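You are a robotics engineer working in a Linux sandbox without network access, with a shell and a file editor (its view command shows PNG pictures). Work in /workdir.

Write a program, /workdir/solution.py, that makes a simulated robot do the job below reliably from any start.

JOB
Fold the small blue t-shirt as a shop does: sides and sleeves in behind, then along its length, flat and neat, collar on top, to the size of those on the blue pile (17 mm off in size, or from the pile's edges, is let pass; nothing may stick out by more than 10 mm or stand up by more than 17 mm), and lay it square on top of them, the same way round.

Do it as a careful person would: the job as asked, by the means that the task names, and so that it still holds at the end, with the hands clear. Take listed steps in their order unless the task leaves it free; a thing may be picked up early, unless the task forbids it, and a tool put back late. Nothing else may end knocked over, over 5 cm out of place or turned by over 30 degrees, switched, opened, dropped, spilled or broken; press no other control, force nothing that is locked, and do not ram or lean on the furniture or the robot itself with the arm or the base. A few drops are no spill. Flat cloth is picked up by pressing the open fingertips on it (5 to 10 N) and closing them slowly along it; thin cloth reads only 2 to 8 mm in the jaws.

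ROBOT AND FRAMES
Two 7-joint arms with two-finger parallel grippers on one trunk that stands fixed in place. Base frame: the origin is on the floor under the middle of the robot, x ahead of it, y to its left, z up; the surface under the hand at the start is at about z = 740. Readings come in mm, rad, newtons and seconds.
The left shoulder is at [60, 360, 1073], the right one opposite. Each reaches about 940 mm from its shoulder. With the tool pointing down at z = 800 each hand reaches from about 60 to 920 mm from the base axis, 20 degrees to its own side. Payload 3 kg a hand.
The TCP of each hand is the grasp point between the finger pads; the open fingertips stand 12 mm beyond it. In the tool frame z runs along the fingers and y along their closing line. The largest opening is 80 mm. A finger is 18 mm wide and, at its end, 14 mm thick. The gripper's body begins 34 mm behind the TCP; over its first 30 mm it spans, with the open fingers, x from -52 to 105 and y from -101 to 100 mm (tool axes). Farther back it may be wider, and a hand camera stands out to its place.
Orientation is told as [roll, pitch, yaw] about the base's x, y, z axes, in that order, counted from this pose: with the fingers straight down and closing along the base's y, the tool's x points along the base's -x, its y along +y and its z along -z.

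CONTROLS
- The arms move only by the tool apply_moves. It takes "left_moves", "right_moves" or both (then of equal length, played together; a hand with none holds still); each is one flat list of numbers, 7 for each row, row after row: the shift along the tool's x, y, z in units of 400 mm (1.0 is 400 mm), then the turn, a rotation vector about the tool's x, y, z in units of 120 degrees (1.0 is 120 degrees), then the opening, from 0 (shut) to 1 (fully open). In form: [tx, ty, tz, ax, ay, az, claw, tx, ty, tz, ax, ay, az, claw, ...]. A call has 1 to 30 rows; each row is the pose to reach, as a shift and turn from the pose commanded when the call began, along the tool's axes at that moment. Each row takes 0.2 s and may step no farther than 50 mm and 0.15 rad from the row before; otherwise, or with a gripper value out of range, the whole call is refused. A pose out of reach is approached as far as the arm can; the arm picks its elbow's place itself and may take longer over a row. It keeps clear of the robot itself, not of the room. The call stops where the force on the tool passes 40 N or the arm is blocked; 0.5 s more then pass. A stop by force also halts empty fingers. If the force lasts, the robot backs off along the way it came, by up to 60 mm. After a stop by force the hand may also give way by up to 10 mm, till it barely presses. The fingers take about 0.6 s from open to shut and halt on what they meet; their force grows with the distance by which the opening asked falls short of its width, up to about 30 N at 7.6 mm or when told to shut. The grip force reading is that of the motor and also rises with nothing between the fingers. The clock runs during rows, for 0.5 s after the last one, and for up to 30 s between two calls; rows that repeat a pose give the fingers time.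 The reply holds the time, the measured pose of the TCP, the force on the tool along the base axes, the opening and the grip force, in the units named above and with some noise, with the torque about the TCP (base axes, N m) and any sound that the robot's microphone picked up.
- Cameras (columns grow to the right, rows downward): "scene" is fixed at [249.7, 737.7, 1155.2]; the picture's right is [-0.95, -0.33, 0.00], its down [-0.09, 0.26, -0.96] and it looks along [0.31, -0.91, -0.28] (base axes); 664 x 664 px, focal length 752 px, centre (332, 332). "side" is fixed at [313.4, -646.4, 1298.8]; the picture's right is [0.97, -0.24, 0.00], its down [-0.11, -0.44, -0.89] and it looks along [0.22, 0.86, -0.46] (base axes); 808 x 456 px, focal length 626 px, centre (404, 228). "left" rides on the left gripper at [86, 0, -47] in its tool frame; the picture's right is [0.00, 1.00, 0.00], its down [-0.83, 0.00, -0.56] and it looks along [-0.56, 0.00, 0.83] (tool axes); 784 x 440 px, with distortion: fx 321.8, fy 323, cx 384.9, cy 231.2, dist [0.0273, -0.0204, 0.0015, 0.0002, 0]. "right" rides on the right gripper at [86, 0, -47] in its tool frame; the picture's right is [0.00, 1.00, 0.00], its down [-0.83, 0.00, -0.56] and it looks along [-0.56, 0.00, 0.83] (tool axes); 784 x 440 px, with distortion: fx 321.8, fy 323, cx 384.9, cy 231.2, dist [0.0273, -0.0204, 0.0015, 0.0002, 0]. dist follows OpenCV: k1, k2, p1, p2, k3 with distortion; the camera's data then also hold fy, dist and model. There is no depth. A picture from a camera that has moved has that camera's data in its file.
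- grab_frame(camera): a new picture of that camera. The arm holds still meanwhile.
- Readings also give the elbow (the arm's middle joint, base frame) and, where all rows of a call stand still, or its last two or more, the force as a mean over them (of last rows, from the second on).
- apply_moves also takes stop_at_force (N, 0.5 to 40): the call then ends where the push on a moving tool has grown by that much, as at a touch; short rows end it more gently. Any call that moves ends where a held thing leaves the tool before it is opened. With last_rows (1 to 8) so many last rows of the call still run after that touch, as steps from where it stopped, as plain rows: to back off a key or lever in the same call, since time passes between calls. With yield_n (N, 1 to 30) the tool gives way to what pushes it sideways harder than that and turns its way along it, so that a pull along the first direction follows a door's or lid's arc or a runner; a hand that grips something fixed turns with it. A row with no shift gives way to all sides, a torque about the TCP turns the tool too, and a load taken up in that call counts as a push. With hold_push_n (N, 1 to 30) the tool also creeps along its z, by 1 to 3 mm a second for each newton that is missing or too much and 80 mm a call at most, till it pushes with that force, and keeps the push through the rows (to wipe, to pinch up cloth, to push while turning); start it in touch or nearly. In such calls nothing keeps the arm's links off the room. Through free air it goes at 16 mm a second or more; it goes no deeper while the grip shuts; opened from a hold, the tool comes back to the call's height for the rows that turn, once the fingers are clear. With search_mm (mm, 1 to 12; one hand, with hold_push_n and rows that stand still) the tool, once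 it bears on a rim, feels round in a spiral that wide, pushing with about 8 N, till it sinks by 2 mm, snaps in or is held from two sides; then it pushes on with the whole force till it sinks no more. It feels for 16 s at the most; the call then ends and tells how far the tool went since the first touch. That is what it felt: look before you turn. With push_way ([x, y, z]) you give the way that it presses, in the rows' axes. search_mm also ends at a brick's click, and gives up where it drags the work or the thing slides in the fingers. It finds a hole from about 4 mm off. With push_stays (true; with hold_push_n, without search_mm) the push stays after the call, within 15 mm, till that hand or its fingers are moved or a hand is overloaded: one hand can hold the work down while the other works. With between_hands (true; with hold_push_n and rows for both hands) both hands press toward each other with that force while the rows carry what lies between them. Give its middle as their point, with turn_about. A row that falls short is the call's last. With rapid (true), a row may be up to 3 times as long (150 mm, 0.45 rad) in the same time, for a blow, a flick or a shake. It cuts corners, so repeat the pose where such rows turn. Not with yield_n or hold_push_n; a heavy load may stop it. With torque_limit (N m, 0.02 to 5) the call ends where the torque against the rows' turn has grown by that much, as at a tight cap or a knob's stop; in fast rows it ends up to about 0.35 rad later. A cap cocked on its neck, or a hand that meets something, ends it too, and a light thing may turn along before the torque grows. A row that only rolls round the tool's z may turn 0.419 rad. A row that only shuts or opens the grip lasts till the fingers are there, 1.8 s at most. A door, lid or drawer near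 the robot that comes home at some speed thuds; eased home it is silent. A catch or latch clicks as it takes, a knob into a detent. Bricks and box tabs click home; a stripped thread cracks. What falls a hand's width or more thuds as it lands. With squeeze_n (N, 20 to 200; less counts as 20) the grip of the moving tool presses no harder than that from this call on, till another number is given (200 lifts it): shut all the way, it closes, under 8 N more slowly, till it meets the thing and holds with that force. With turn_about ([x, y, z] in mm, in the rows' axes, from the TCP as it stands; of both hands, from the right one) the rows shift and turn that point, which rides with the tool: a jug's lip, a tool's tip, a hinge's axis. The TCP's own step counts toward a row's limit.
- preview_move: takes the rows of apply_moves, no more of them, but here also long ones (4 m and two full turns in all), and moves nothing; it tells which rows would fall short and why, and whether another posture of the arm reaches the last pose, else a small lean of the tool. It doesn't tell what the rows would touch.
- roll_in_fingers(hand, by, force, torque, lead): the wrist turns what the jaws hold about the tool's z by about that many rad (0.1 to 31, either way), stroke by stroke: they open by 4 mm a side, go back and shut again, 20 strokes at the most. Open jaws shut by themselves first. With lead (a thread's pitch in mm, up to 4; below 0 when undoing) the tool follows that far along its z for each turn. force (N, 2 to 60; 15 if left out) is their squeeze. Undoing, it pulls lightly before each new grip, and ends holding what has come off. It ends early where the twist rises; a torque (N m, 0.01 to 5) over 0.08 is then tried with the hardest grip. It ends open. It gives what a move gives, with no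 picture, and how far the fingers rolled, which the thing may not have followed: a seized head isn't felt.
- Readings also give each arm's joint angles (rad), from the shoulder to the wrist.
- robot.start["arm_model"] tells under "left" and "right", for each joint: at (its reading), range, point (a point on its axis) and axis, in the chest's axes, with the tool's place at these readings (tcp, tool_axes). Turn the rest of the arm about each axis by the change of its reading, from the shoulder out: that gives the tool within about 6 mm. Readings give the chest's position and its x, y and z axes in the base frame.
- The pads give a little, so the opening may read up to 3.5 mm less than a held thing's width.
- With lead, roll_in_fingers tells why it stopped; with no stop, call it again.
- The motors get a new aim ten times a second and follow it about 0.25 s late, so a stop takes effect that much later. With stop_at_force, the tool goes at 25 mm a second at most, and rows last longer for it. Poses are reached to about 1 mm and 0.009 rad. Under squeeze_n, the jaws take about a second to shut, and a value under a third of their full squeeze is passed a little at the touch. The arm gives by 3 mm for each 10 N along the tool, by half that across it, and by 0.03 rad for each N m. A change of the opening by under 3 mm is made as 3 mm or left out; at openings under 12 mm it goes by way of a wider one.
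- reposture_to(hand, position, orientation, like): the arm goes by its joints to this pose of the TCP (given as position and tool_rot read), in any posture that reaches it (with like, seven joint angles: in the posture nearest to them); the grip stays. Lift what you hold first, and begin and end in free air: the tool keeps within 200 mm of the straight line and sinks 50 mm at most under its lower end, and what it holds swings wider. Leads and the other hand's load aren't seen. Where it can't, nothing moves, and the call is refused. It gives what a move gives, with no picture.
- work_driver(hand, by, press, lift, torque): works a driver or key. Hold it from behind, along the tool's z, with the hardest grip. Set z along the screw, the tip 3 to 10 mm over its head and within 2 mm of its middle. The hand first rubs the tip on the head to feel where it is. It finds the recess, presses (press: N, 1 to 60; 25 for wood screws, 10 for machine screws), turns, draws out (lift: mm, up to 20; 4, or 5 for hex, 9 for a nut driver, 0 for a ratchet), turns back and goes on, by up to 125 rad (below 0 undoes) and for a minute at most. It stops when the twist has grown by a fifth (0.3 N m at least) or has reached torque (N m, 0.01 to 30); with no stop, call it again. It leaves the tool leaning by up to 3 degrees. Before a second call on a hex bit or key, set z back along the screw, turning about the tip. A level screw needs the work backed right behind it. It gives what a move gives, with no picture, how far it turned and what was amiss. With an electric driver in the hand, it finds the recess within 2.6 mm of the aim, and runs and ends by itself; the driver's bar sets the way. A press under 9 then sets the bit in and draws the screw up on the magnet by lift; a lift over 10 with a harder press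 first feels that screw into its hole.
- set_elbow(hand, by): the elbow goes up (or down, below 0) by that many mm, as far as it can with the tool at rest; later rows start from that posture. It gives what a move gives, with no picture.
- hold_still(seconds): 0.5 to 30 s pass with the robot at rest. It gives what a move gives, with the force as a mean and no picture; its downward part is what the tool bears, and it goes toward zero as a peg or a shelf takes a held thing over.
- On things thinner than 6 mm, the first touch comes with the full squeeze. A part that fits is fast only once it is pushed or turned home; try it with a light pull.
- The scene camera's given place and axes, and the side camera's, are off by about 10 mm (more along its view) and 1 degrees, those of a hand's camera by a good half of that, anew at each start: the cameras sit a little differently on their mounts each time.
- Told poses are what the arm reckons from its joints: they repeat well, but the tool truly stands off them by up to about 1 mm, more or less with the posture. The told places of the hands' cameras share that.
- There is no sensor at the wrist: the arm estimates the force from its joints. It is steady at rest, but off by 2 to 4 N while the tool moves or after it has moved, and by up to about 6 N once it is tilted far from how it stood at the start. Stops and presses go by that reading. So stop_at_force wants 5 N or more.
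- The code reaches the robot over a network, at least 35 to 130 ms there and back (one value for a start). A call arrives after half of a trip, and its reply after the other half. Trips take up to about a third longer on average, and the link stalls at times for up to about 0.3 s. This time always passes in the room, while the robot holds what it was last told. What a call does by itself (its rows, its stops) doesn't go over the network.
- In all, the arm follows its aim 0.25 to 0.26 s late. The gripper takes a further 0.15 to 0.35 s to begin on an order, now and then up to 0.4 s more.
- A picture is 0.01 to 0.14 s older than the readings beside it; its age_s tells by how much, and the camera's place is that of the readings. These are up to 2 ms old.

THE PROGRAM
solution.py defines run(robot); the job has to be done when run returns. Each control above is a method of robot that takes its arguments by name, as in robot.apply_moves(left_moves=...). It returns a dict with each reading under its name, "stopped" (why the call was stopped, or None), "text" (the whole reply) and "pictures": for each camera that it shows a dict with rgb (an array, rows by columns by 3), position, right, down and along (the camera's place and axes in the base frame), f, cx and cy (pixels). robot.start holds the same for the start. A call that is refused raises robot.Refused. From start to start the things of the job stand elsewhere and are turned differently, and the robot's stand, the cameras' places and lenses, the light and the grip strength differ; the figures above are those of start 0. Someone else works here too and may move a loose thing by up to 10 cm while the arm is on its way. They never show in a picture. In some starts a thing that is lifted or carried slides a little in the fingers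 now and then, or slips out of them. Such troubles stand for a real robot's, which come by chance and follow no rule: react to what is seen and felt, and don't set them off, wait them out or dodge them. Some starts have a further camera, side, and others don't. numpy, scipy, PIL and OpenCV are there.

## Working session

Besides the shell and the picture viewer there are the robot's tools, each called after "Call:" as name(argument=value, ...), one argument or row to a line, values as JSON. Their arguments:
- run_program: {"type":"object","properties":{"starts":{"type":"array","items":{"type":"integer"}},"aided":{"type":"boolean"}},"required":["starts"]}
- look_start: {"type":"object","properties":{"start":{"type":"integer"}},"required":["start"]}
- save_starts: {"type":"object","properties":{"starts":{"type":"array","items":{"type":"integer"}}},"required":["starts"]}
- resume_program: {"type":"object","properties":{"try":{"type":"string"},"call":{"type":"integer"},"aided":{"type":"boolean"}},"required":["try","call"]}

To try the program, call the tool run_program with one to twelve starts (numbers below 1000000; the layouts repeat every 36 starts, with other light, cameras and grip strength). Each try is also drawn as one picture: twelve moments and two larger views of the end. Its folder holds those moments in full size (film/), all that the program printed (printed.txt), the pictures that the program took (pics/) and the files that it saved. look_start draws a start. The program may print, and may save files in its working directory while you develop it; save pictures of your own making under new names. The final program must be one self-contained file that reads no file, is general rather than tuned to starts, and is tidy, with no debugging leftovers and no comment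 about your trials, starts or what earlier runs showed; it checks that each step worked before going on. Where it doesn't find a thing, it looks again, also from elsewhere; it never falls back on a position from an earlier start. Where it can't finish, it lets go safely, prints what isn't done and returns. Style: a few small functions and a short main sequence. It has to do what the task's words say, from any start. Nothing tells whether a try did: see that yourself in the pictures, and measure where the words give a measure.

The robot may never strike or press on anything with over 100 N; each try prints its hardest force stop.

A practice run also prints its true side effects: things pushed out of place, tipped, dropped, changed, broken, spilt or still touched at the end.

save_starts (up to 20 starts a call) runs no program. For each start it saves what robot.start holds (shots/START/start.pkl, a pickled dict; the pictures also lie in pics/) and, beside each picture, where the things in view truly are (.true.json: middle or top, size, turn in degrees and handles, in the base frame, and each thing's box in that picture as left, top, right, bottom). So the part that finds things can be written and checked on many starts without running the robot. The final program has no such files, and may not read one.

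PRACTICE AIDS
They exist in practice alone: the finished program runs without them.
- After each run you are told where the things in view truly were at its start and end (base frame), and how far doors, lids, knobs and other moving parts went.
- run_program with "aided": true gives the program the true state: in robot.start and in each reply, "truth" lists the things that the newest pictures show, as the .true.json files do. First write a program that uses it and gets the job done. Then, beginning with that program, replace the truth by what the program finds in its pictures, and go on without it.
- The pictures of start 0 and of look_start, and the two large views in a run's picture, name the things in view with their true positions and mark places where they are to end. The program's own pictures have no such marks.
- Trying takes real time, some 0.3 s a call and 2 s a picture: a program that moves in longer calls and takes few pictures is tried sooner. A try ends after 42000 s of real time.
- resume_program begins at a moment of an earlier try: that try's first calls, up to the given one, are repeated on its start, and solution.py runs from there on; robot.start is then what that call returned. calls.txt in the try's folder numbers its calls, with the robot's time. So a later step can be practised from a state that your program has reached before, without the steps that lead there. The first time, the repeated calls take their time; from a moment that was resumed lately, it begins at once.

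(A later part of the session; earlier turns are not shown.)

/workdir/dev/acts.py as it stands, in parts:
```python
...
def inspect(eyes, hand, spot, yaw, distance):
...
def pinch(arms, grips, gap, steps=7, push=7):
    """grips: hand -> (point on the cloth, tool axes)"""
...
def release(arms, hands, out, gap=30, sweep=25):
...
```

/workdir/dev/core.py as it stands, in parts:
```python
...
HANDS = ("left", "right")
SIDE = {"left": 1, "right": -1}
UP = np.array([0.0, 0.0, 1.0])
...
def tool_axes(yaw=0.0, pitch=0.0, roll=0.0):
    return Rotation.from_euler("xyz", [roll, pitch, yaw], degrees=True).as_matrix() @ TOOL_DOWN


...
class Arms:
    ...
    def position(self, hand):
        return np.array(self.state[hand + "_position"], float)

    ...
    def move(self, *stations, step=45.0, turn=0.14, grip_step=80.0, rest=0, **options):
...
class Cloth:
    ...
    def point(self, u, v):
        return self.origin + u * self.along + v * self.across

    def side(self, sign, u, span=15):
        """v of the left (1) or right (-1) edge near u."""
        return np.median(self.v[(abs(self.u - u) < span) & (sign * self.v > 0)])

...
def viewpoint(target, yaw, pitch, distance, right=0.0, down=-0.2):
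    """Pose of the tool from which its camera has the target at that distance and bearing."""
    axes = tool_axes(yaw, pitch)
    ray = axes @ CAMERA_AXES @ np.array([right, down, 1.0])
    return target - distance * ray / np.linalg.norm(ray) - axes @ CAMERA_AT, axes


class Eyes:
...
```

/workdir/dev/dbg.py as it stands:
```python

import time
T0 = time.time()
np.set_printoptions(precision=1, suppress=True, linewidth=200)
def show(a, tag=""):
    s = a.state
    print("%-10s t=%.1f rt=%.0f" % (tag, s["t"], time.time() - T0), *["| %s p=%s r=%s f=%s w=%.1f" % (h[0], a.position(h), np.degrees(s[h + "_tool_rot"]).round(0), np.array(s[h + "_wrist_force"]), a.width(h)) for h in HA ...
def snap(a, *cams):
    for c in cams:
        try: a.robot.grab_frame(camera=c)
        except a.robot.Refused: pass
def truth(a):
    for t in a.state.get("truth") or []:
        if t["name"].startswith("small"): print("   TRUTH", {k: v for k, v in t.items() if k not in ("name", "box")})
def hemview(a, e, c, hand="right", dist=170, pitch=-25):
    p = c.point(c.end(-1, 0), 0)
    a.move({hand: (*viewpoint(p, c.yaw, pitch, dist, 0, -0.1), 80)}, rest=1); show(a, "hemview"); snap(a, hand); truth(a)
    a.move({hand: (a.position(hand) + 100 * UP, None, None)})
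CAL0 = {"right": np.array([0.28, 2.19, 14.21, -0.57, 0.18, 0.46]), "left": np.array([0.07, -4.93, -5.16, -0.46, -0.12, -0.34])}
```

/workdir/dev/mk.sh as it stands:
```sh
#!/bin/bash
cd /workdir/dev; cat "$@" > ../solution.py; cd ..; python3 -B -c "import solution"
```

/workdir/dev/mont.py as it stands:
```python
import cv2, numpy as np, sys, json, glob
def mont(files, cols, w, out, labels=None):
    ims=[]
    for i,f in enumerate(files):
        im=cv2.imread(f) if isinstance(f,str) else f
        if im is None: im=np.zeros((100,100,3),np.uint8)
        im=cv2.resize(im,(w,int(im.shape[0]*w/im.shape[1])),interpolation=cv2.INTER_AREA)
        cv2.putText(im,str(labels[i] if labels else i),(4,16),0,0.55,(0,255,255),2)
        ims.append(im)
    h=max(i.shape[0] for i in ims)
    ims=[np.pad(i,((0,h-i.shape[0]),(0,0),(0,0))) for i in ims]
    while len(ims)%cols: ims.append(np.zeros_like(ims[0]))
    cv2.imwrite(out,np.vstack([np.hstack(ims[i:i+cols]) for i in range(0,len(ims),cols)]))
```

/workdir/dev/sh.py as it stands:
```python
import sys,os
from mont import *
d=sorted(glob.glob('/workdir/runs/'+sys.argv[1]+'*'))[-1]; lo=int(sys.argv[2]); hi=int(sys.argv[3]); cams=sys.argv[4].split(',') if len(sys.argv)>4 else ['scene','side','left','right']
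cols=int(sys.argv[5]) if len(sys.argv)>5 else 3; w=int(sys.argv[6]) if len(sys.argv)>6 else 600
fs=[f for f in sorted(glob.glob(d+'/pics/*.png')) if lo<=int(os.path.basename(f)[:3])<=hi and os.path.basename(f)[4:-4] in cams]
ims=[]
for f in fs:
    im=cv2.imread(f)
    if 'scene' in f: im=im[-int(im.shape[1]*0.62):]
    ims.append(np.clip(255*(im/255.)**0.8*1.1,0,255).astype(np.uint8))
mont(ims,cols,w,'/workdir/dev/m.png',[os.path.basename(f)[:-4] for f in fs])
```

Call:
run_program(
  starts=[0],
  aided=true,
)

```text
start 0: the program ran to its end; ended at 68 s after 48 calls; force stops 0; side effects: none; picture: runs/005_start0/film.png
truly, at the start (base frame, mm): small blue t-shirt middle [561.0, 7.0, 742.0], its own corners (two of the hem, then the upper outer ends) [[288.0, 90.0, 742.0], [395.0, -225.0, 742.0], [751.0, -195.0, 743.0], [588.0, 283.0, 743.0]], the middle of its top edge [753.0, 72.0, 742.0], 100% lying open; price card middle [682.0, -420.0, 769.0], turned -90.0 degrees; card holder middle [684.0, -420.0, 760.0], turned -90.0 degrees; folded blue t-shirt middle [422.0, -412.0, 771.0], turned -66.0 degrees; folded blue t-shirt middle [430.0, -406.0, 750.0], turned -69.0 degrees
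truly, at the end (base frame, mm): small blue t-shirt middle [553.0, 38.0, 747.0], its own corners (two of the hem, then the upper outer ends) [[322.0, 11.0, 742.0], [350.0, -76.0, 742.0], [650.0, 110.0, 744.0], [675.0, 29.0, 741.0]], the middle of its top edge [742.0, 97.0, 742.0], 54% lying open; folded blue t-shirt middle [422.0, -412.0, 771.0], turned -66.0 degrees; folded blue t-shirt middle [430.0, -406.0, 750.0], turned -69.0 degrees
 1050.8] r=[-0.  0.  0.] f=[-1.1  3.4 -0.3] w=80.0 | r p=[289.6 -25.9 838.8] r=[ -0. -25.  18.] f=[-1.8  0.1  0.6] w=80.0 
   TRUTH {'centre': [554.0, 30.0, 744.0], 'corners': [[299.0, 75.0, 746.0], [376.0, -170.0, 742.0], [733.0, -144.0, 742.0], [729.0, 180.0, 743.0]], 'top_z': 763.0, 'own_corners': [[314.0, 21.0, 742.0], [376.0, -170.0, 742.0], [733.0, -144.0, 742.0], [671.0, 44.0, 741.0]], 'lies_open': 0.78, 'neck': [733.0, 123.0, 742.0]}
fold {'right': array([731.2,  20.7, 744.5]), 'left': array([376.1, -96.1, 744.5])} 160.16970212105997
hover      t=37.3 rt=115 | l p=[376.4 -95.1 786.8] r=[ 0. -0. 18.] f=[0.  1.9 0.9] w=55.1 | r p=[731.   21.2 791. ] r=[ 0. -0. 18.] f=[-0.6  0.1 -0.2] w=55.1 
near       t=38.3 rt=116 | l p=[375.9 -95.7 763.2] r=[ 0. -0. 18.] f=[-0.6  3.1  2.1] w=55.1 | r p=[731.1  21.  762.2] r=[ 0. -0. 18.] f=[-1.6  0.4  0.4] w=55.1 
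pressed    t=40.4 rt=130 | l p=[376.1 -96.8 754.3] r=[ 0. -0. 18.] f=[-1.3  2.1  5.5] w=55.1 | r p=[732.1  20.8 754.5] r=[ 0. -0. 18.] f=[-1.2  0.2  6.6] w=55.1 
pinched    t=45.2 rt=167 | l p=[376.8 -96.6 754.1] r=[ 0. -0. 18.] f=[-1.6  3.9  7.3] w=4.1 | r p=[732.2  21.8 754.5] r=[-0. -0. 18.] f=[-1.5  1.   6.6] w=3.8 
lifted     t=49.2 rt=201 | l p=[333.4  34.6 897.5] r=[ 0. -0. 18.] f=[-1.4  1.  -1.3] w=4.1 | r p=[686.2 149.4 897. ] r=[ 0. -0. 19.] f=[-0.7  0.7 -0.1] w=3.8 
laid       t=52.0 rt=224 | l p=[376.2 -97.  759.5] r=[ 0. -0. 18.] f=[-1.2  2.9  1.8] w=4.1 | r p=[733.7  22.4 760.8] r=[ 0.  0. 19.] f=[-1.6  0.7  0.6] w=3.8 
released   t=55.1 rt=241 | l p=[ 387.6 -130.2  819.4] r=[ 0. -0. 18.] f=[ 0.9  1.3 -0.7] w=29.9 | r p=[744.7 -11.2 820.5] r=[ 0.  0. 19.] f=[-0.4 -0.1  0.1] w=29.9 
cloth o=[605.1  52.5 744.5] yaw=19.8 area=79644 r=60.7 whole=True u=[-291.7 155.7] v=[-93.2 111.2]
     at u [-271.7 -195.2 -118.8  -42.3   34.2  110.7] L [ 62.  104.6  98.1  94.4  95.4  94. ] R [-83.5 -82.6 -80.3 -87.1 -91.8 -92.6]
     low [-182.8 -290.4 -291.  -283.7 -282.8 -284.5 -285.1] top [140.8 150.5 142.2 140.6 143.7 151.5 139.5]
hemview    t=64.4 rt=246 | l p=[ 430.9  470.1 1049. ] r=[0. 0. 0.] f=[-2.4  3.3 -0.5] w=80.0 | r p=[301.7 -57.4 840.6] r=[ -0. -25.  20.] f=[-2.4 -0.4  0.3] w=79.8 
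   TRUTH {'centre': [553.0, 38.0, 747.0], 'corners': [[307.0, 62.0, 750.0], [368.0, -125.0, 743.0], [758.0, 15.0, 760.0], [696.0, 182.0, 742.0]], 'top_z': 764.0, 'own_corners': [[322.0, 11.0, 742.0], [350.0, -76.0, 742.0], [650.0, 110.0, 744.0], [675.0, 29.0, 741.0]], 'lies_open': 0.54, 'neck': [742.0, 97.0, 742.0]}
```

```bash
cd /workdir; d=$(ls -d runs/*_start0 | tail -1); echo $d; cut -c1-260 $d/printed.txt | head -18;  cd dev; python3 sh.py 005 3 100 scene,left,right 4 480
```

```text
runs/005_start0
cloth o=[610.5  24.8 744.5] yaw=19.0 area=155859 r=62.2 whole=True u=[-284.5 161.5] v=[-257.1 257.2]
     at u [-264.5 -188.3 -112.1  -35.9   40.3  116.5] L [164.9 164.8 164.5 177.4 250.9 148.7] R [-163.5 -163.7 -163.7 -179.7 -251.  -148.4]
     low [-283.7 -283.3 -283.2 -283.3 -283.1 -282.9 -283.1] top [146.2 158.2 149.  146.8 149.4 157.5 147. ]
cloth o=[ 370.3 -446.1  744.5] yaw=23.8 area=42744 r=64.6 whole=True u=[-63.4 175.6] v=[-93.8 103.6]
     at u [-43.4  -8.6  26.2  61.   95.8 130.6] L [ 87.3 102.  101.3 101.7 101.2 101.2] R [-87.4 -90.6 -92.7 -92.9 -92.2 -91.5]
     low [-58.  -61.5 -62.5 -62.7 -62.7 -62.1 -58.6] top [149.8 162.8 168.  163.8 163.6 169.1 166.5]
fold {'left': array([687.9, 151.8, 744.5]), 'right': array([333. ,  29.9, 744.5])} 162.24957082444104
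hover      t=7.1 rt=4 | l p=[687.1 151.9 789.2] r=[ 0.  0. 19.] f=[-0.8  1.1  1.2] w=56.0 | r p=[332.2  30.  789.9] r=[ 0.  0. 19.] f=[-1.   0.   1.6] w=55.1 
near       t=8.1 rt=5 | l p=[688.1 151.9 763. ] r=[ 0.  0. 19.] f=[-1.8  0.8  0.9] w=56.0 | r p=[332.9  30.6 762.2] r=[ 0. -0. 19.] f=[ 0.8  1.4 -0.3] w=55.1 
pressed    t=10.2 rt=18 | l p=[688.6 151.7 754. ] r=[-0. -0. 19.] f=[-2.3  3.7  6.9] w=56.0 | r p=[332.7  30.5 754.6] r=[ 0. -0. 19.] f=[-0.4  0.   7.5] w=55.1 
pinched    t=14.2 rt=48 | l p=[689.1 151.2 754. ] r=[-0. -0. 19.] f=[-1.1  1.5  7.5] w=4.3 | r p=[333.1  30.9 754.7] r=[ 0.  0. 19.] f=[0.5 0.2 7.1] w=4.1 
lifted     t=16.5 rt=64 | l p=[733.8  20.8 898.2] r=[-0.  0. 19.] f=[-2.8  1.9 -3. ] w=4.1 | r p=[ 376.9 -100.9  902.5] r=[-0. -0. 19.] f=[-0.8  0.5 -1. ] w=3.8 
laid       t=19.2 rt=86 | l p=[679.8 179.  760.4] r=[-0. -0. 19.] f=[-1.   2.2  1.8] w=4.1 | r p=[324.3  59.6 760.9] r=[-0. -0. 19.] f=[-0.3  0.4  0.9] w=3.8 
released   t=22.3 rt=105 | l p=[668.5 211.7 819.8] r=[-0. -0. 19.] f=[-2.5  1.8 -0.1] w=30.2 | r p=[312.4  92.5 820.1] r=[-0. -0. 19.] f=[-0.7 -0.3  0.9] w=29.9 
cloth o=[594.5  75.7 744.5] yaw=18.2 area=115166 r=61.4 whole=False u=[-287.1 159.4] v=[-255.2 94.9]
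     at u [-267.1 -190.8 -114.5  -38.2   38.1  114.4] L [79.2 89.8 88.9 86.3 89.7 93.6] R [-162.  -162.8 -163.2 -179.5 -246.4 -149. ]
     low [-282.9 -282.7 -282.5 -282.3 -285.  -282.9 -275.3] top [144.8 156.6 147.9 143.7 144.5 151.8 141.9]
hemview    t=31.9 rt=111 | l p=[ 429.5  469.5 1050.8] r=[-0.  0.  0.] f=[-1.1  3.4 -0.3] w=80.0 | r p=[289.6 -25.9 838.8] r=[ -0. -25.  18.] f=[-1.8  0.1  0.6] w=80.0 
```

View /workdir/dev/m.png

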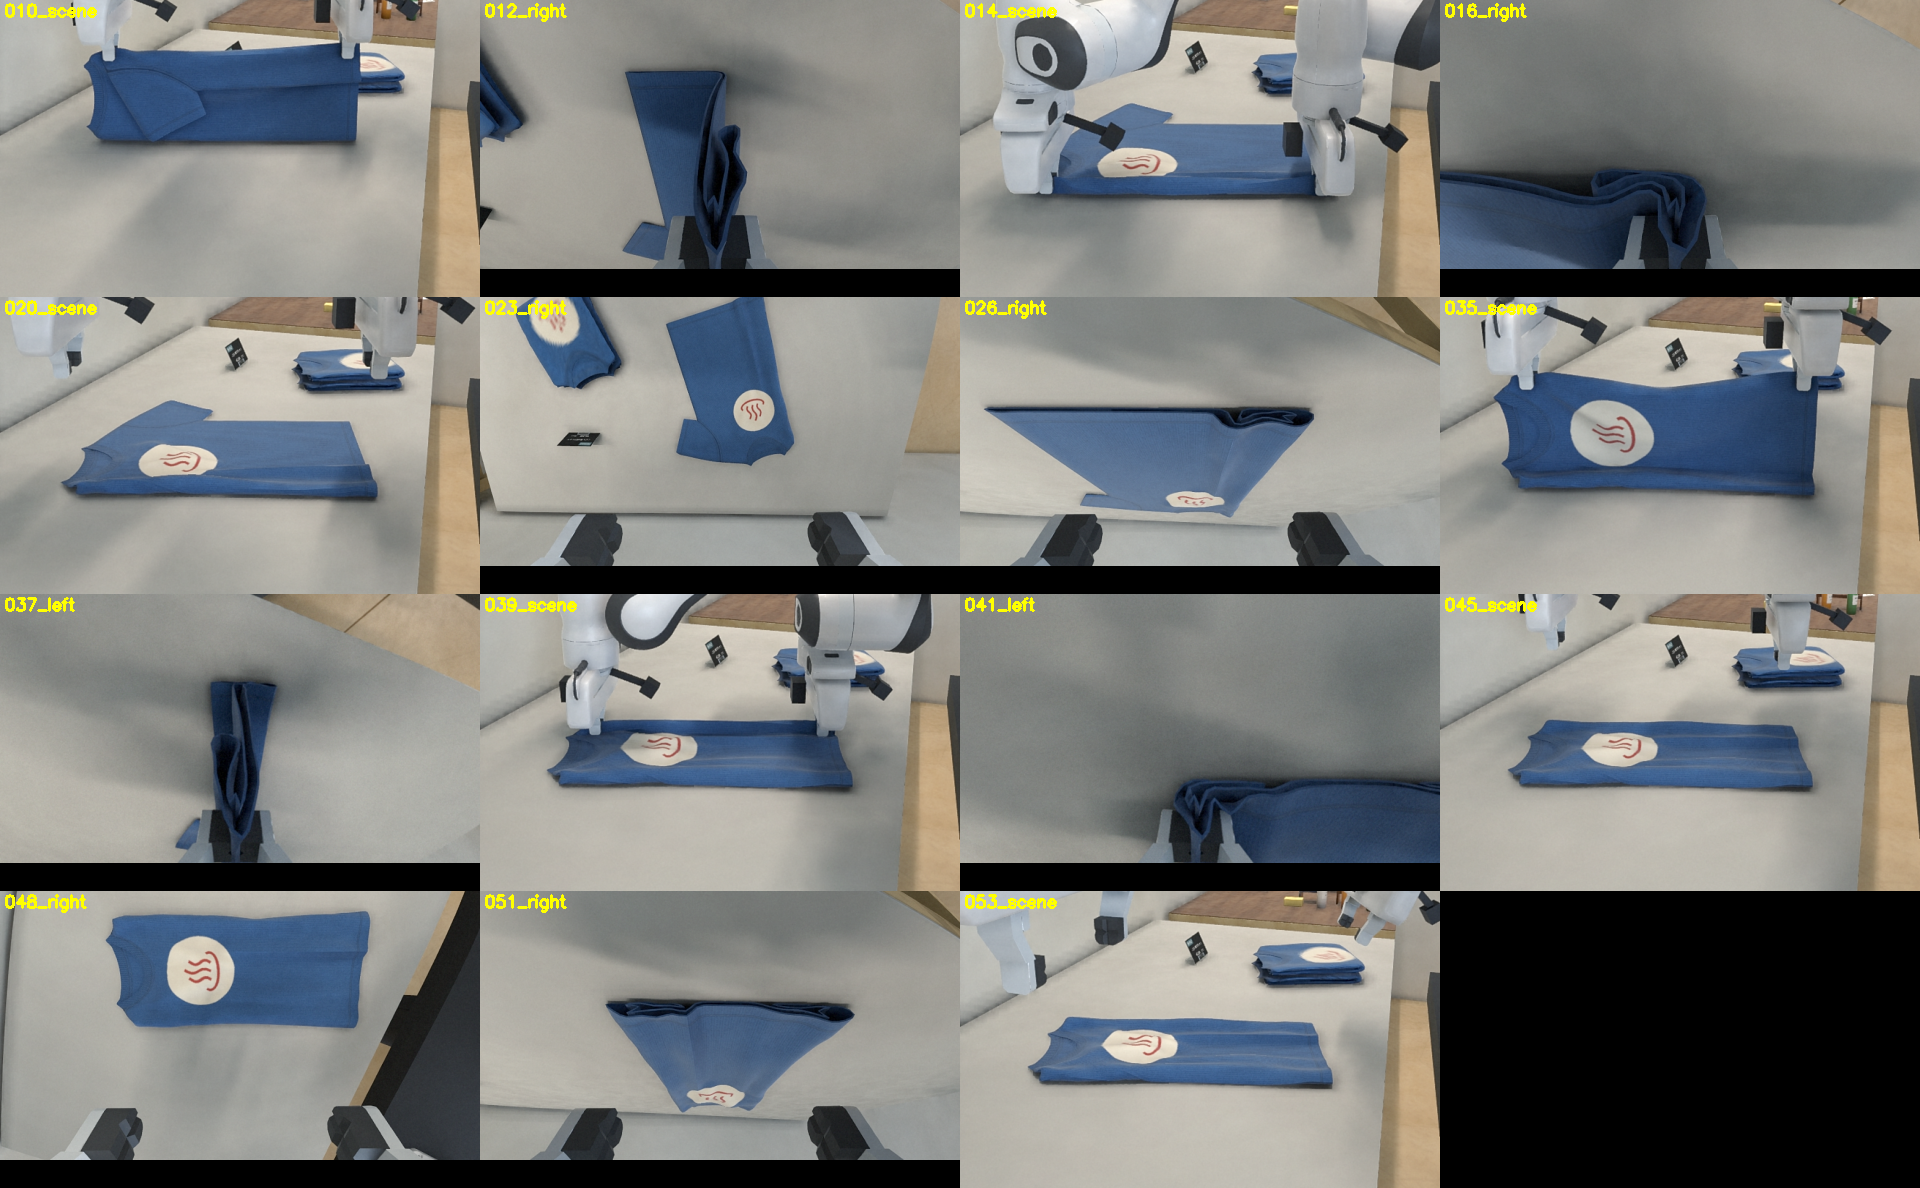

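```bash
cd /workdir/dev; tail -5 ../runs/005_start0/calls.txt
cat >> acts.py <<'E'


def lay_path(end, out, length, drag=0.0):
    """TCP stations that lay a hanging length of cloth out behind the hand; end is the last one."""
    return [end - (length + drag) * out + (length + 12) * UP, end - drag * out - 12 * out + 14 * UP, end]


def fold_length(arms, c, u, gap=56, v=58, goal=None):
    spots = {h: c.point(u, SIDE[h] * v) for h in HANDS}
    pinch(arms, {h: (p + 3 * UP, tool_axes(c.yaw - SIDE[h] * 90, -10)) for h, p in spots.items()}, gap)
    snap(arms, "left", "right")
    base = {h: arms.position(h) for h in spots}
    out = -c.along
    def at(o, z): return {h: (p + o * out + z * UP, None, None) for h, p in base.items()}
    top = 225
    arms.move(at(0, 100), at(-40, top), at(-90, top), step=30); show(arms, "lifted"); snap(arms, "scene", "side", "left", "right")
    arms.move(at(20, top / 2), step=25); snap(arms, "scene", "side", "left", "right")
    arms.move(at(125, 22), at(150, 10), step=25); show(arms, "laid"); snap(arms, "scene", "side", "left", "right")
    release(arms, spots, out)
    snap(arms, "scene", "side")
E
cat >> dbg.py <<'E'
def sideview(a, e, p, yaw, hand="right", dist=230, pitch=-30):
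    pose = viewpoint(p, yaw, pitch, dist, 0, -0.1)
    a.move({hand: (pose[0] + 120 * UP, pose[1], 80)}, {hand: (*pose, 80)}, rest=1); snap(a, hand); truth(a)
    a.move({hand: (a.position(hand) + 120 * UP, None, None)})
E
cat > e5.py <<'E'

def run(robot):
    a = Arms(robot); e = Eyes(a); e.error = CAL0
    z = 748
    c = inspect(e, "right", np.array([550, 30, z]), 110, 380)
    fold_length(a, c, -68)
    c = inspect(e, "right", c.point(-110, 0) + 10 * UP, c.yaw, 350)
    sideview(a, e, c.point(50, 0), c.yaw + 90)
    snap(a, "scene", "side")
E
./mk.sh core.py dbg.py acts.py e5.py
```

```text
44 64.4 s apply_moves
45 64.5 s grab_frame
46 68.3 s apply_moves
47 68.4 s grab_frame
48 68.4 s grab_frame
```

Call:
resume_program(
  try="runs/005_start0",
  call=48,
  aided=true,
)

```text
start 0: the program ran to its end; ended at 106 s after 35 calls; force stops 0; side effects: none; picture: runs/006_start0/film.png
truly, at the start (base frame, mm): small blue t-shirt middle [561.0, 7.0, 742.0], its own corners (two of the hem, then the upper outer ends) [[288.0, 90.0, 742.0], [395.0, -225.0, 742.0], [751.0, -195.0, 743.0], [588.0, 283.0, 743.0]], the middle of its top edge [753.0, 72.0, 742.0], 100% lying open; price card middle [682.0, -420.0, 769.0], turned -90.0 degrees; card holder middle [684.0, -420.0, 760.0], turned -90.0 degrees; folded blue t-shirt middle [422.0, -412.0, 771.0], turned -66.0 degrees; folded blue t-shirt middle [430.0, -406.0, 750.0], turned -69.0 degrees
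truly, at the end (base frame, mm): small blue t-shirt middle [472.0, 8.0, 754.0], its own corners (two of the hem, then the upper outer ends) [[548.0, 112.0, 747.0], [562.0, -27.0, 744.0], [513.0, 46.0, 758.0], [508.0, 25.0, 752.0]], the middle of its top edge [579.0, 40.0, 742.0], 30% lying open; folded blue t-shirt middle [422.0, -412.0, 771.0], turned -66.0 degrees; folded blue t-shirt middle [430.0, -406.0, 750.0], turned -69.0 degrees; price card middle [682.0, -420.0, 769.0], turned -90.0 degrees
cloth o=[606.   51.1 748. ] yaw=18.7 area=77970 r=59.2 whole=True u=[-293.1 153.1] v=[-90.6 99.8]
     at u [-273.1 -196.9 -120.6  -44.4   31.8  108.1] L [69.7 97.3 98.3 95.7 96.3 97.8] R [-64.5 -84.6 -82.4 -84.8 -89.2 -88.7]
     low [-129.2 -287.8 -288.1 -281.4 -288.5 -284.9 -285.3] top [138.3 148.9 140.5 138.4 140.6 147.5 135.8]
hover      t=72.9 rt=244 | l p=[523.   84.3 795.9] r=[  0. -10. -71.] f=[-1.9  1.5  0.4] w=55.4 | r p=[561.4 -25.8 796.7] r=[ -0. -10. 109.] f=[-1.4  1.   0.8] w=55.7 
near       t=74.6 rt=252 | l p=[522.9  84.1 769. ] r=[ -0. -10. -71.] f=[-2.5  2.6  2. ] w=55.4 | r p=[560.3 -26.3 769.1] r=[  0. -10. 109.] f=[-0.4 -0.1 -0.6] w=55.7 
pressed    t=76.8 rt=268 | l p=[523.   82.6 759.8] r=[ -0. -10. -71.] f=[-2.1 -0.2  2.5] w=55.4 | r p=[559.8 -23.7 757.3] r=[  0. -10. 109.] f=[-1.7  1.7  7.1] w=55.7 
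pinched    t=85.3 rt=351 | l p=[524.   82.3 757.2] r=[ -0. -10. -71.] f=[-2.2  1.8  5.2] w=8.1 | r p=[561.  -24.7 757.6] r=[  0. -10. 108.] f=[-1.1 -1.5  7.9] w=8.4 
lifted     t=88.2 rt=378 | l p=[608.8 112.7 980.1] r=[ -0. -10. -71.] f=[-0.7  2.2 -0.4] w=7.8 | r p=[644.1   5.1 979.4] r=[  0. -10. 109.] f=[-0.8 -0.1  0.6] w=8.4 
laid       t=92.7 rt=422 | l p=[383.1  34.5 766.8] r=[ -0. -10. -71.] f=[-0.2  0.7  0.4] w=7.8 | r p=[420.  -73.  767.6] r=[  0. -10. 109.] f=[-0.8  0.4  1.3] w=8.4 
released   t=95.8 rt=447 | l p=[349.8  23.5 826.8] r=[ -0. -10. -71.] f=[-2.7  0.5  1.7] w=29.9 | r p=[387.2 -83.6 827.9] r=[  0. -10. 109.] f=[-0.1  0.   0.6] w=30.2 
cloth o=[445.9  -3.6 758. ] yaw=16.8 area=41556 r=58.9 whole=True u=[-73.0 150.6] v=[-100.9 115.3]
     at u [-53.  -21.3  10.4  42.2  73.9 105.6] L [ 93.8  98.1 101.5 107.7 112.3 114.4] R [ -89.9  -92.   -96.6 -100.1  -97.8  -95.6]
     low [-70.5 -70.4 -72.8 -71.7 -71.7 -71.3 -68.9] top [133.6 147.1 139.  135.  136.4 144.8 137.5]
   TRUTH {'centre': [472.0, 8.0, 754.0], 'corners': [[359.0, 61.0, 757.0], [412.0, -106.0, 770.0], [596.0, -58.0, 748.0], [535.0, 137.0, 759.0]], 'top_z': 777.0, 'own_corners': [[548.0, 112.0, 747.0], [562.0, -27.0, 744.0], [513.0, 46.0, 758.0], [508.0, 25.0, 752.0]], 'lies_open': 0.3, 'neck': [579.0, 40.0, 742.0]}
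```

```bash
cd /workdir; d=$(ls -d runs/*_start0* | tail -1); echo $d; cut -c1-260 $d/printed.txt | head -8;  cd dev; python3 sh.py 006 1 200 scene,left,right 4 480
```

```text
runs/006_start0
cloth o=[606.   51.1 748. ] yaw=18.7 area=77970 r=59.2 whole=True u=[-293.1 153.1] v=[-90.6 99.8]
     at u [-273.1 -196.9 -120.6  -44.4   31.8  108.1] L [69.7 97.3 98.3 95.7 96.3 97.8] R [-64.5 -84.6 -82.4 -84.8 -89.2 -88.7]
     low [-129.2 -287.8 -288.1 -281.4 -288.5 -284.9 -285.3] top [138.3 148.9 140.5 138.4 140.6 147.5 135.8]
hover      t=72.9 rt=244 | l p=[523.   84.3 795.9] r=[  0. -10. -71.] f=[-1.9  1.5  0.4] w=55.4 | r p=[561.4 -25.8 796.7] r=[ -0. -10. 109.] f=[-1.4  1.   0.8] w=55.7 
near       t=74.6 rt=252 | l p=[522.9  84.1 769. ] r=[ -0. -10. -71.] f=[-2.5  2.6  2. ] w=55.4 | r p=[560.3 -26.3 769.1] r=[  0. -10. 109.] f=[-0.4 -0.1 -0.6] w=55.7 
pressed    t=76.8 rt=268 | l p=[523.   82.6 759.8] r=[ -0. -10. -71.] f=[-2.1 -0.2  2.5] w=55.4 | r p=[559.8 -23.7 757.3] r=[  0. -10. 109.] f=[-1.7  1.7  7.1] w=55.7 
pinched    t=85.3 rt=351 | l p=[524.   82.3 757.2] r=[ -0. -10. -71.] f=[-2.2  1.8  5.2] w=8.1 | r p=[561.  -24.7 757.6] r=[  0. -10. 108.] f=[-1.1 -1.5  7.9] w=8.4 
lifted     t=88.2 rt=378 | l p=[608.8 112.7 980.1] r=[ -0. -10. -71.] f=[-0.7  2.2 -0.4] w=7.8 | r p=[644.1   5.1 979.4] r=[  0. -10. 109.] f=[-0.8 -0.1  0.6] w=8.4 
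```

View /workdir/dev/m.png

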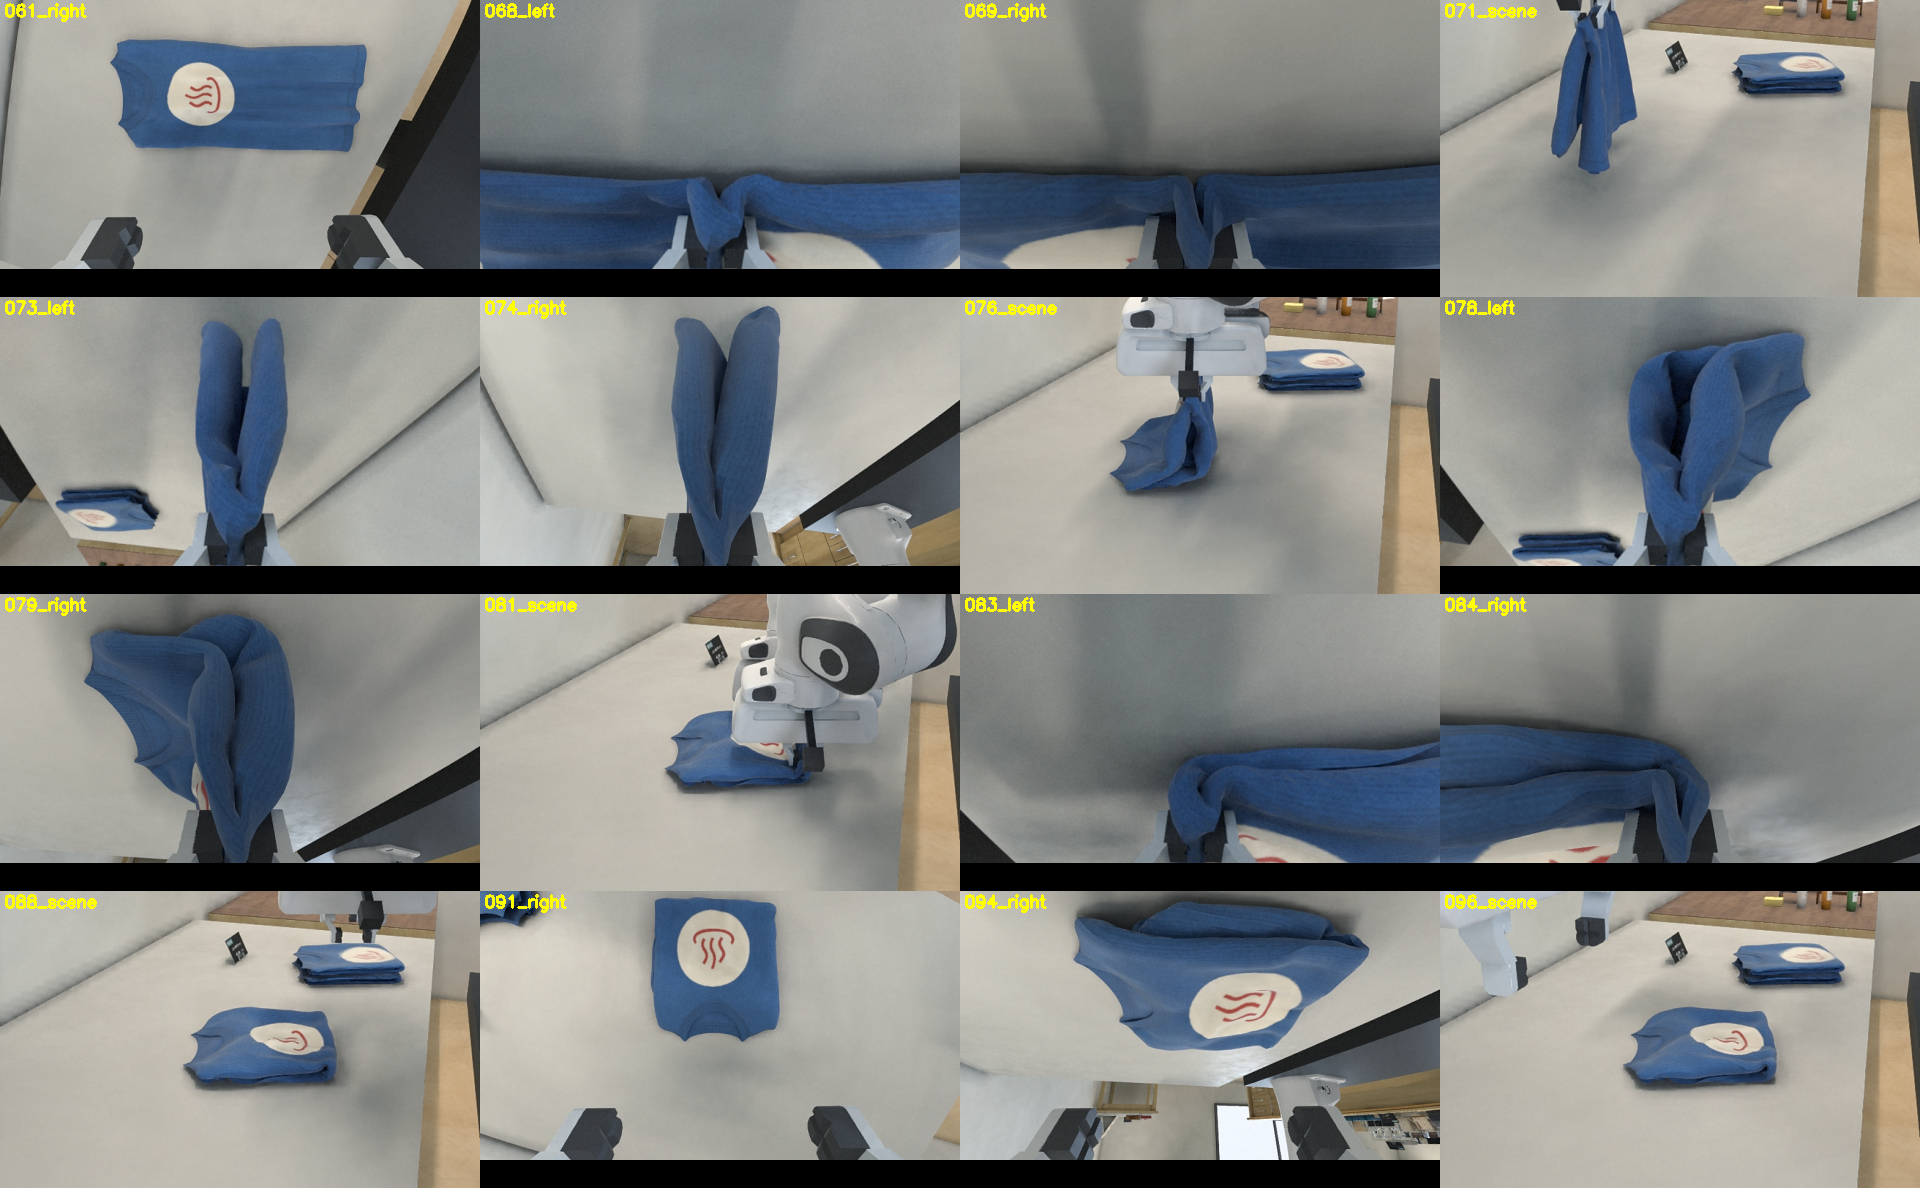

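```bash
cd /workdir/dev; python3 -c "
from mont import *
P='../runs/006_start0/pics/'
g=lambda n,b:np.clip(255*(cv2.imread(P+n+'.png')[b[1]:b[3],b[0]:b[2]]/255.)**0.7*1.1,0,255).astype(np.uint8)
ims=[g('091_right',(230,0,540,260)),g('094_right',(150,0,700,300)),g('096_scene',(200,380,500,560)),g('071_scene',(60,220,360,520)),g('076_scene',(150,330,450,560)),g('072_side',(250,0,750,456))]
ims=[cv2.resize(i,None,fx=2,fy=2,interpolation=cv2.INTER_CUBIC) for i in ims]
mont(ims,3,620,'m.png')"
```

```text
(no output)
```

View /workdir/dev/m.png

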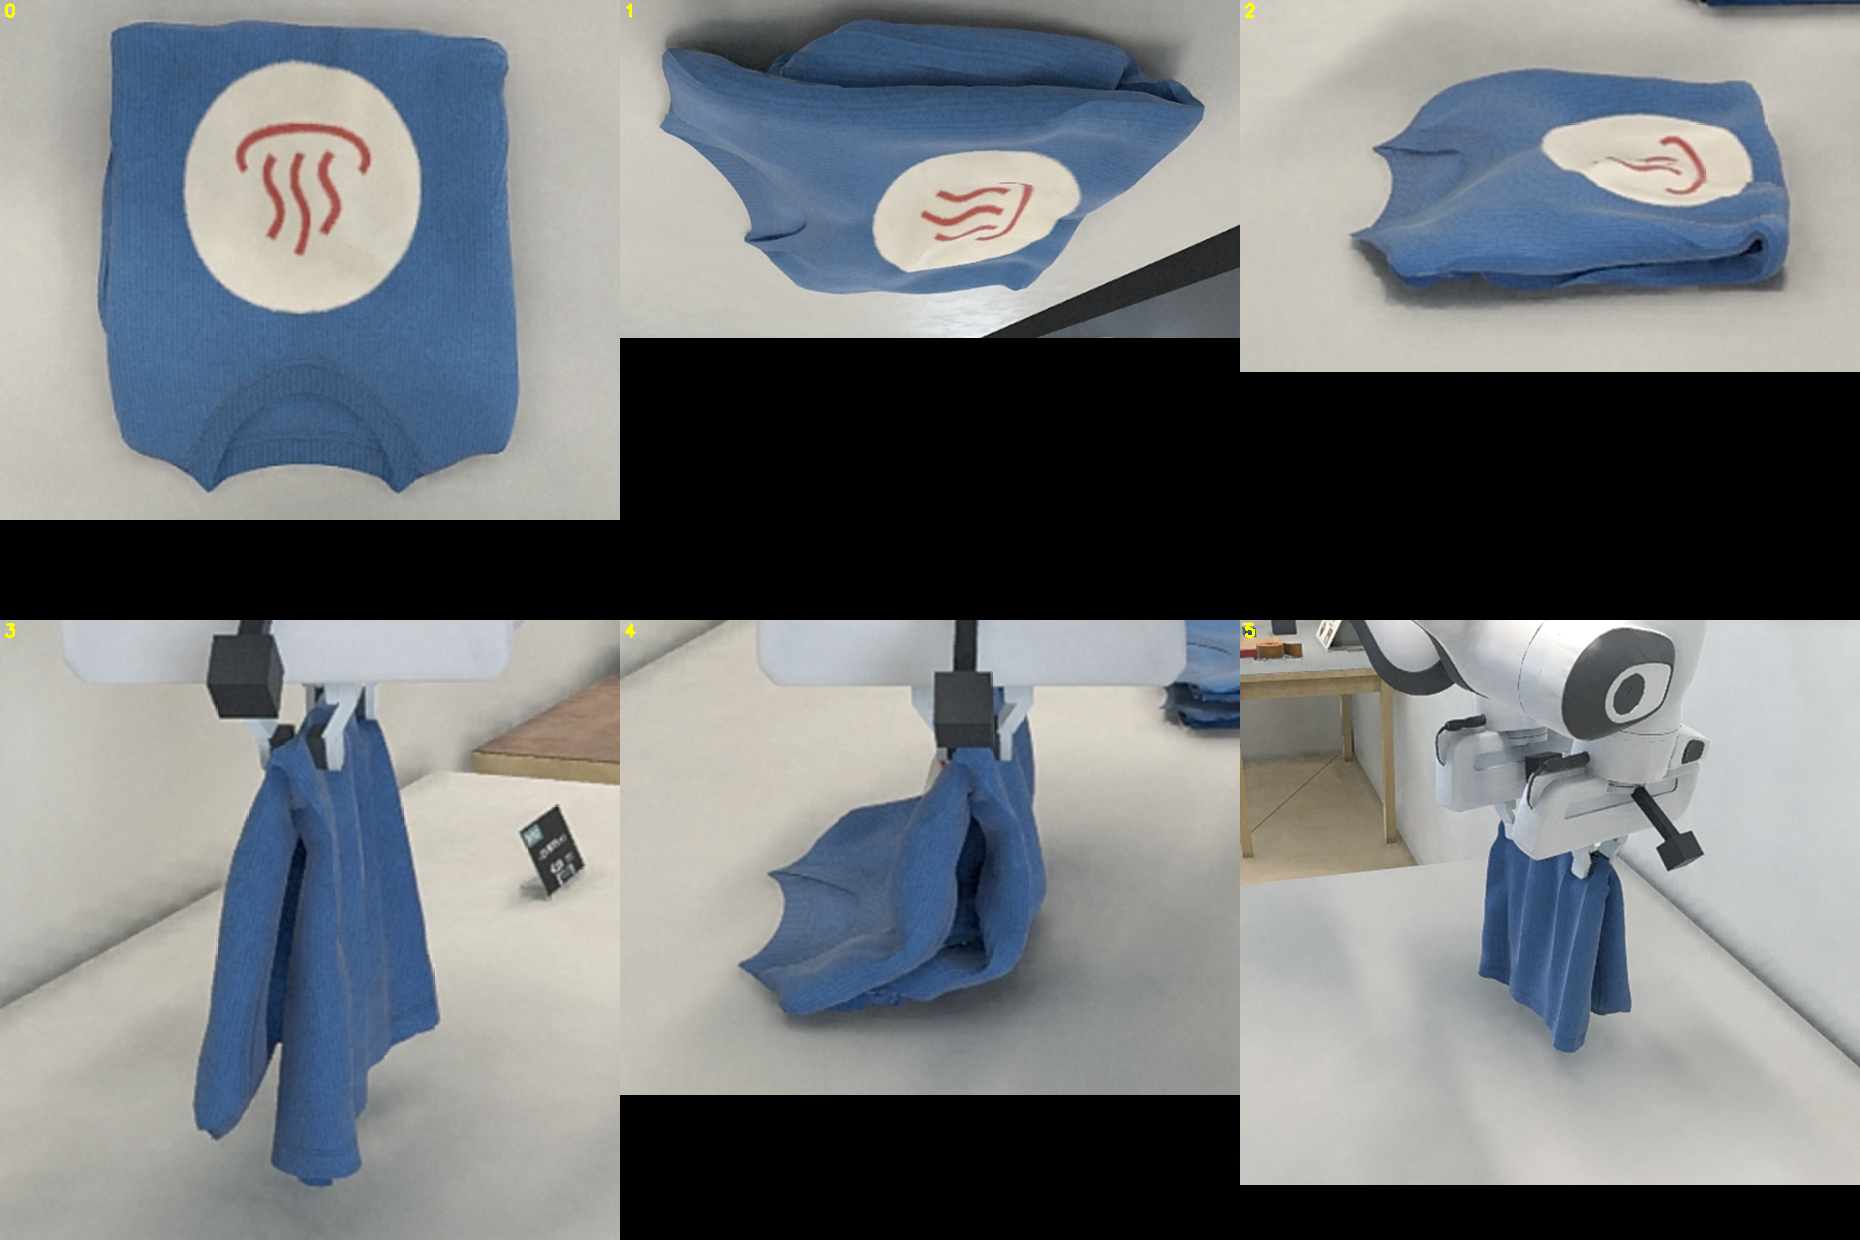

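```bash
cd /workdir/dev; tail -3 ../runs/006_start0/calls.txt
cat > e6.py <<'E'

def box(c):
    u0, u1 = c.end(-1, 0, 50), c.u.max()
    us = (u0 + u1) / 2 + np.array([-60, -30, 0, 30, 60])
    v0, v1 = np.mean([c.side(-1, u) for u in us]), np.mean([c.side(1, u) for u in us])
    print("BOX centre", c.point((u0 + u1) / 2, (v0 + v1) / 2), "size %.1f x %.1f yaw %.1f" % (v1 - v0, u1 - u0, c.yaw))
    return u0, u1, v0, v1

def run(robot):
    a = Arms(robot); e = Eyes(a); e.error = CAL0
    p = inspect(e, "right", np.array([422, -412, 778.]), 24, 380); pu0, pu1, pv0, pv1 = box(p)
    c = inspect(e, "right", np.array([472, 8, 762.]), 17, 380); u0, u1, v0, v1 = box(c)
    gap = 60
    g = c.point(u0 + gap / 2 - 8, (v0 + v1) / 2); g[2] = 748
    pinch(a, {"right": (g, tool_axes(c.yaw + 90))}, gap); snap(a, "right", "scene")
    b = a.position("right")
    a.move({"right": (b + 80 * UP + 20 * c.along, None, None)}, {"right": (b + 290 * UP + 150 * c.along, None, None)}, step=30); show(a, "lifted"); snap(a, "scene", "side", "right")
    end = p.point(pu0 + 10, (pv0 + pv1) / 2); end[2] = 782 + 26
    a.move({"right": (end + 215 * p.along + 215 * UP, tool_axes(p.yaw + 90), None)}, step=30); show(a, "over"); snap(a, "scene", "side", "right")
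    a.move({"right": (end + 110 * p.along + 100 * UP, None, None)}, step=25); snap(a, "scene", "right")
    a.move({"right": (end + 20 * p.along + 12 * UP, None, None)}, {"right": (end, None, None)}, step=25); show(a, "laid"); snap(a, "scene", "right")
    release(a, ["right"], -p.along, gap=36)
    c = inspect(e, "right", np.array([422, -412, 800.]), 24, 380); box(c)
    sideview(a, e, c.point(50, 0), c.yaw + 90)
    snap(a, "scene", "side")
E
./mk.sh core.py dbg.py acts.py e6.py
```

```text
81 105.7 s apply_moves
82 105.7 s grab_frame
83 105.8 s grab_frame
```

Call:
resume_program(
  try="runs/006_start0",
  call=83,
  aided=true,
)

```text
start 0: the program crashed; ended at 148 s after 29 calls; force stops 0; side effects: none; picture: runs/007_start0/film.png
truly, at the start (base frame, mm): small blue t-shirt middle [561.0, 7.0, 742.0], its own corners (two of the hem, then the upper outer ends) [[288.0, 90.0, 742.0], [395.0, -225.0, 742.0], [751.0, -195.0, 743.0], [588.0, 283.0, 743.0]], the middle of its top edge [753.0, 72.0, 742.0], 100% lying open; price card middle [682.0, -420.0, 769.0], turned -90.0 degrees; card holder middle [684.0, -420.0, 760.0], turned -90.0 degrees; folded blue t-shirt middle [422.0, -412.0, 771.0], turned -66.0 degrees; folded blue t-shirt middle [430.0, -406.0, 750.0], turned -69.0 degrees
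truly, at the end (base frame, mm): small blue t-shirt middle [399.0, -418.0, 800.0], its own corners (two of the hem, then the upper outer ends) [[481.0, -324.0, 793.0], [505.0, -424.0, 787.0], [445.0, -377.0, 815.0], [445.0, -396.0, 797.0]], the middle of its top edge [486.0, -393.0, 788.0], 25% lying open; folded blue t-shirt middle [422.0, -413.0, 771.0], turned -66.0 degrees; folded blue t-shirt middle [430.0, -406.0, 750.0], turned -69.0 degrees; price card middle [682.0, -420.0, 769.0], turned -90.0 degrees; card holder middle [684.0, -420.0, 760.0], turned -90.0 degrees
-90.2 -90.7 -90.4]
     low [-53.2 -60.4 -61.1 -61.6 -60.3 -59.1 -40.2] top [137.1 149.8 144.1 142.  147.3 151.3  78.9]
BOX centre [ 421.4 -410.4  778. ] size 174.6 x 216.1 yaw 24.6
cloth o=[446.7  -3.1 762. ] yaw=21.0 area=40420 r=58.5 whole=True u=[-75.2 149.1] v=[-104.1 106.9]
     at u [-55.2 -23.3   8.5  40.4  72.2 104.1] L [ 70.2  97.6  98.3 102.  104.9 105.8] R [ -84.7  -90.1  -97.5 -103.1 -102.  -100.8]
     low [-69.9 -73.1 -74.3 -72.3 -70.4 -67.5 -62.8] top [128.7 139.3 132.3 132.1 137.7 146.2 135.4]
BOX centre [482.1  12.  762. ] size 200.6 x 221.3 yaw 21.0
hover      t=116.1 rt=220 | l p=[ 430.6  469.5 1050.2] r=[-0.  0.  0.] f=[-2.4  2.3  1.6] w=79.8 | r p=[399.7 -19.4 792.7] r=[ -0.   0. 111.] f=[-0.1  0.3  0.8] w=58.9 
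near       t=117.0 rt=224 | l p=[ 430.6  469.5 1050.2] r=[-0.  0.  0.] f=[-2.4  2.7  1.7] w=79.8 | r p=[399.  -20.1 765.9] r=[ -0.   0. 111.] f=[-1.   0.4  0.5] w=58.9 
pressed    t=119.2 rt=242 | l p=[ 430.5  469.5 1050.2] r=[-0.  0.  0.] f=[-2.5  2.1  2.1] w=79.8 | r p=[400.4 -19.4 758.5] r=[ -1.  -0. 111.] f=[-0.9 -2.1  6.8] w=58.9 
pinched    t=127.5 rt=333 | l p=[ 430.5  469.6 1050.2] r=[-0.  0.  0.] f=[-2.7  1.9  2. ] w=79.8 | r p=[400.9 -19.2 758.4] r=[ -0.   0. 111.] f=[ 1.3 -0.5  6.6] w=8.4 
lifted     t=130.6 rt=358 | l p=[ 430.7  469.5 1050.1] r=[-0.  0.  0.] f=[-2.4  1.2  1.4] w=79.8 | r p=[ 540.9   33.3 1045. ] r=[  0.   0. 111.] f=[-0.5  0.4 -0.6] w=5.8 
over       t=134.1 rt=384 | l p=[ 430.6  469.6 1050.1] r=[-0.  0.  0.] f=[-2.8  1.4  1.2] w=79.8 | r p=[ 526.  -362.  1021.4] r=[  0.  -0. 114.] f=[0.6 1.1 0.1] w=5.8 
laid       t=139.9 rt=438 | l p=[ 430.7  469.7 1050. ] r=[-0.  0.  0.] f=[-1.2  3.1 -0.7] w=79.8 | r p=[ 332.6 -450.5  808. ] r=[ -0.  -0. 114.] f=[ 0.7  0.1 -0.2] w=5.8 
released   t=143.1 rt=467 | l p=[ 430.6  469.4 1050.3] r=[-0.  0.  0.] f=[-1.7  1.2 -0.7] w=79.8 | r p=[ 300.6 -465.7  867.6] r=[ -0.   0. 114.] f=[-1.1 -1.1  0.2] w=35.7 
Traceback (most recent call last):
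  File "solution.py", line 338, in run
    c = inspect(e, "right", np.array([422, -412, 800.]), 24, 380); box(c)
  File "solution.py", line 255, in inspect
    c = min((Cloth(shot, o, d, spot[2]) for o, d in shot.shirts()), key=lambda c: np.linalg.norm(c.origin - spot))
ValueError: min() iterable argument is empty
```

```bash
cd /workdir; d=$(ls -d runs/*_start0* | tail -1); echo $d; cut -c1-260 $d/printed.txt | head -8;  cd dev; python3 sh.py 007 1 200 scene,left,right 4 480
```

```text
runs/007_start0
cloth o=[ 377.9 -428.1  778. ] yaw=24.6 area=35336 r=60.8 whole=True u=[-61.9 154.9] v=[-91.4 86.5]
     at u [-41.9 -11.5  18.8  49.2  79.6 109.9] L [79.1 85.1 84.9 85.5 85.1 85.9] R [-84.6 -86.9 -88.8 -90.2 -90.7 -90.4]
     low [-53.2 -60.4 -61.1 -61.6 -60.3 -59.1 -40.2] top [137.1 149.8 144.1 142.  147.3 151.3  78.9]
BOX centre [ 421.4 -410.4  778. ] size 174.6 x 216.1 yaw 24.6
cloth o=[446.7  -3.1 762. ] yaw=21.0 area=40420 r=58.5 whole=True u=[-75.2 149.1] v=[-104.1 106.9]
     at u [-55.2 -23.3   8.5  40.4  72.2 104.1] L [ 70.2  97.6  98.3 102.  104.9 105.8] R [ -84.7  -90.1  -97.5 -103.1 -102.  -100.8]
     low [-69.9 -73.1 -74.3 -72.3 -70.4 -67.5 -62.8] top [128.7 139.3 132.3 132.1 137.7 146.2 135.4]
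BOX centre [482.1  12.  762. ] size 200.6 x 221.3 yaw 21.0
```

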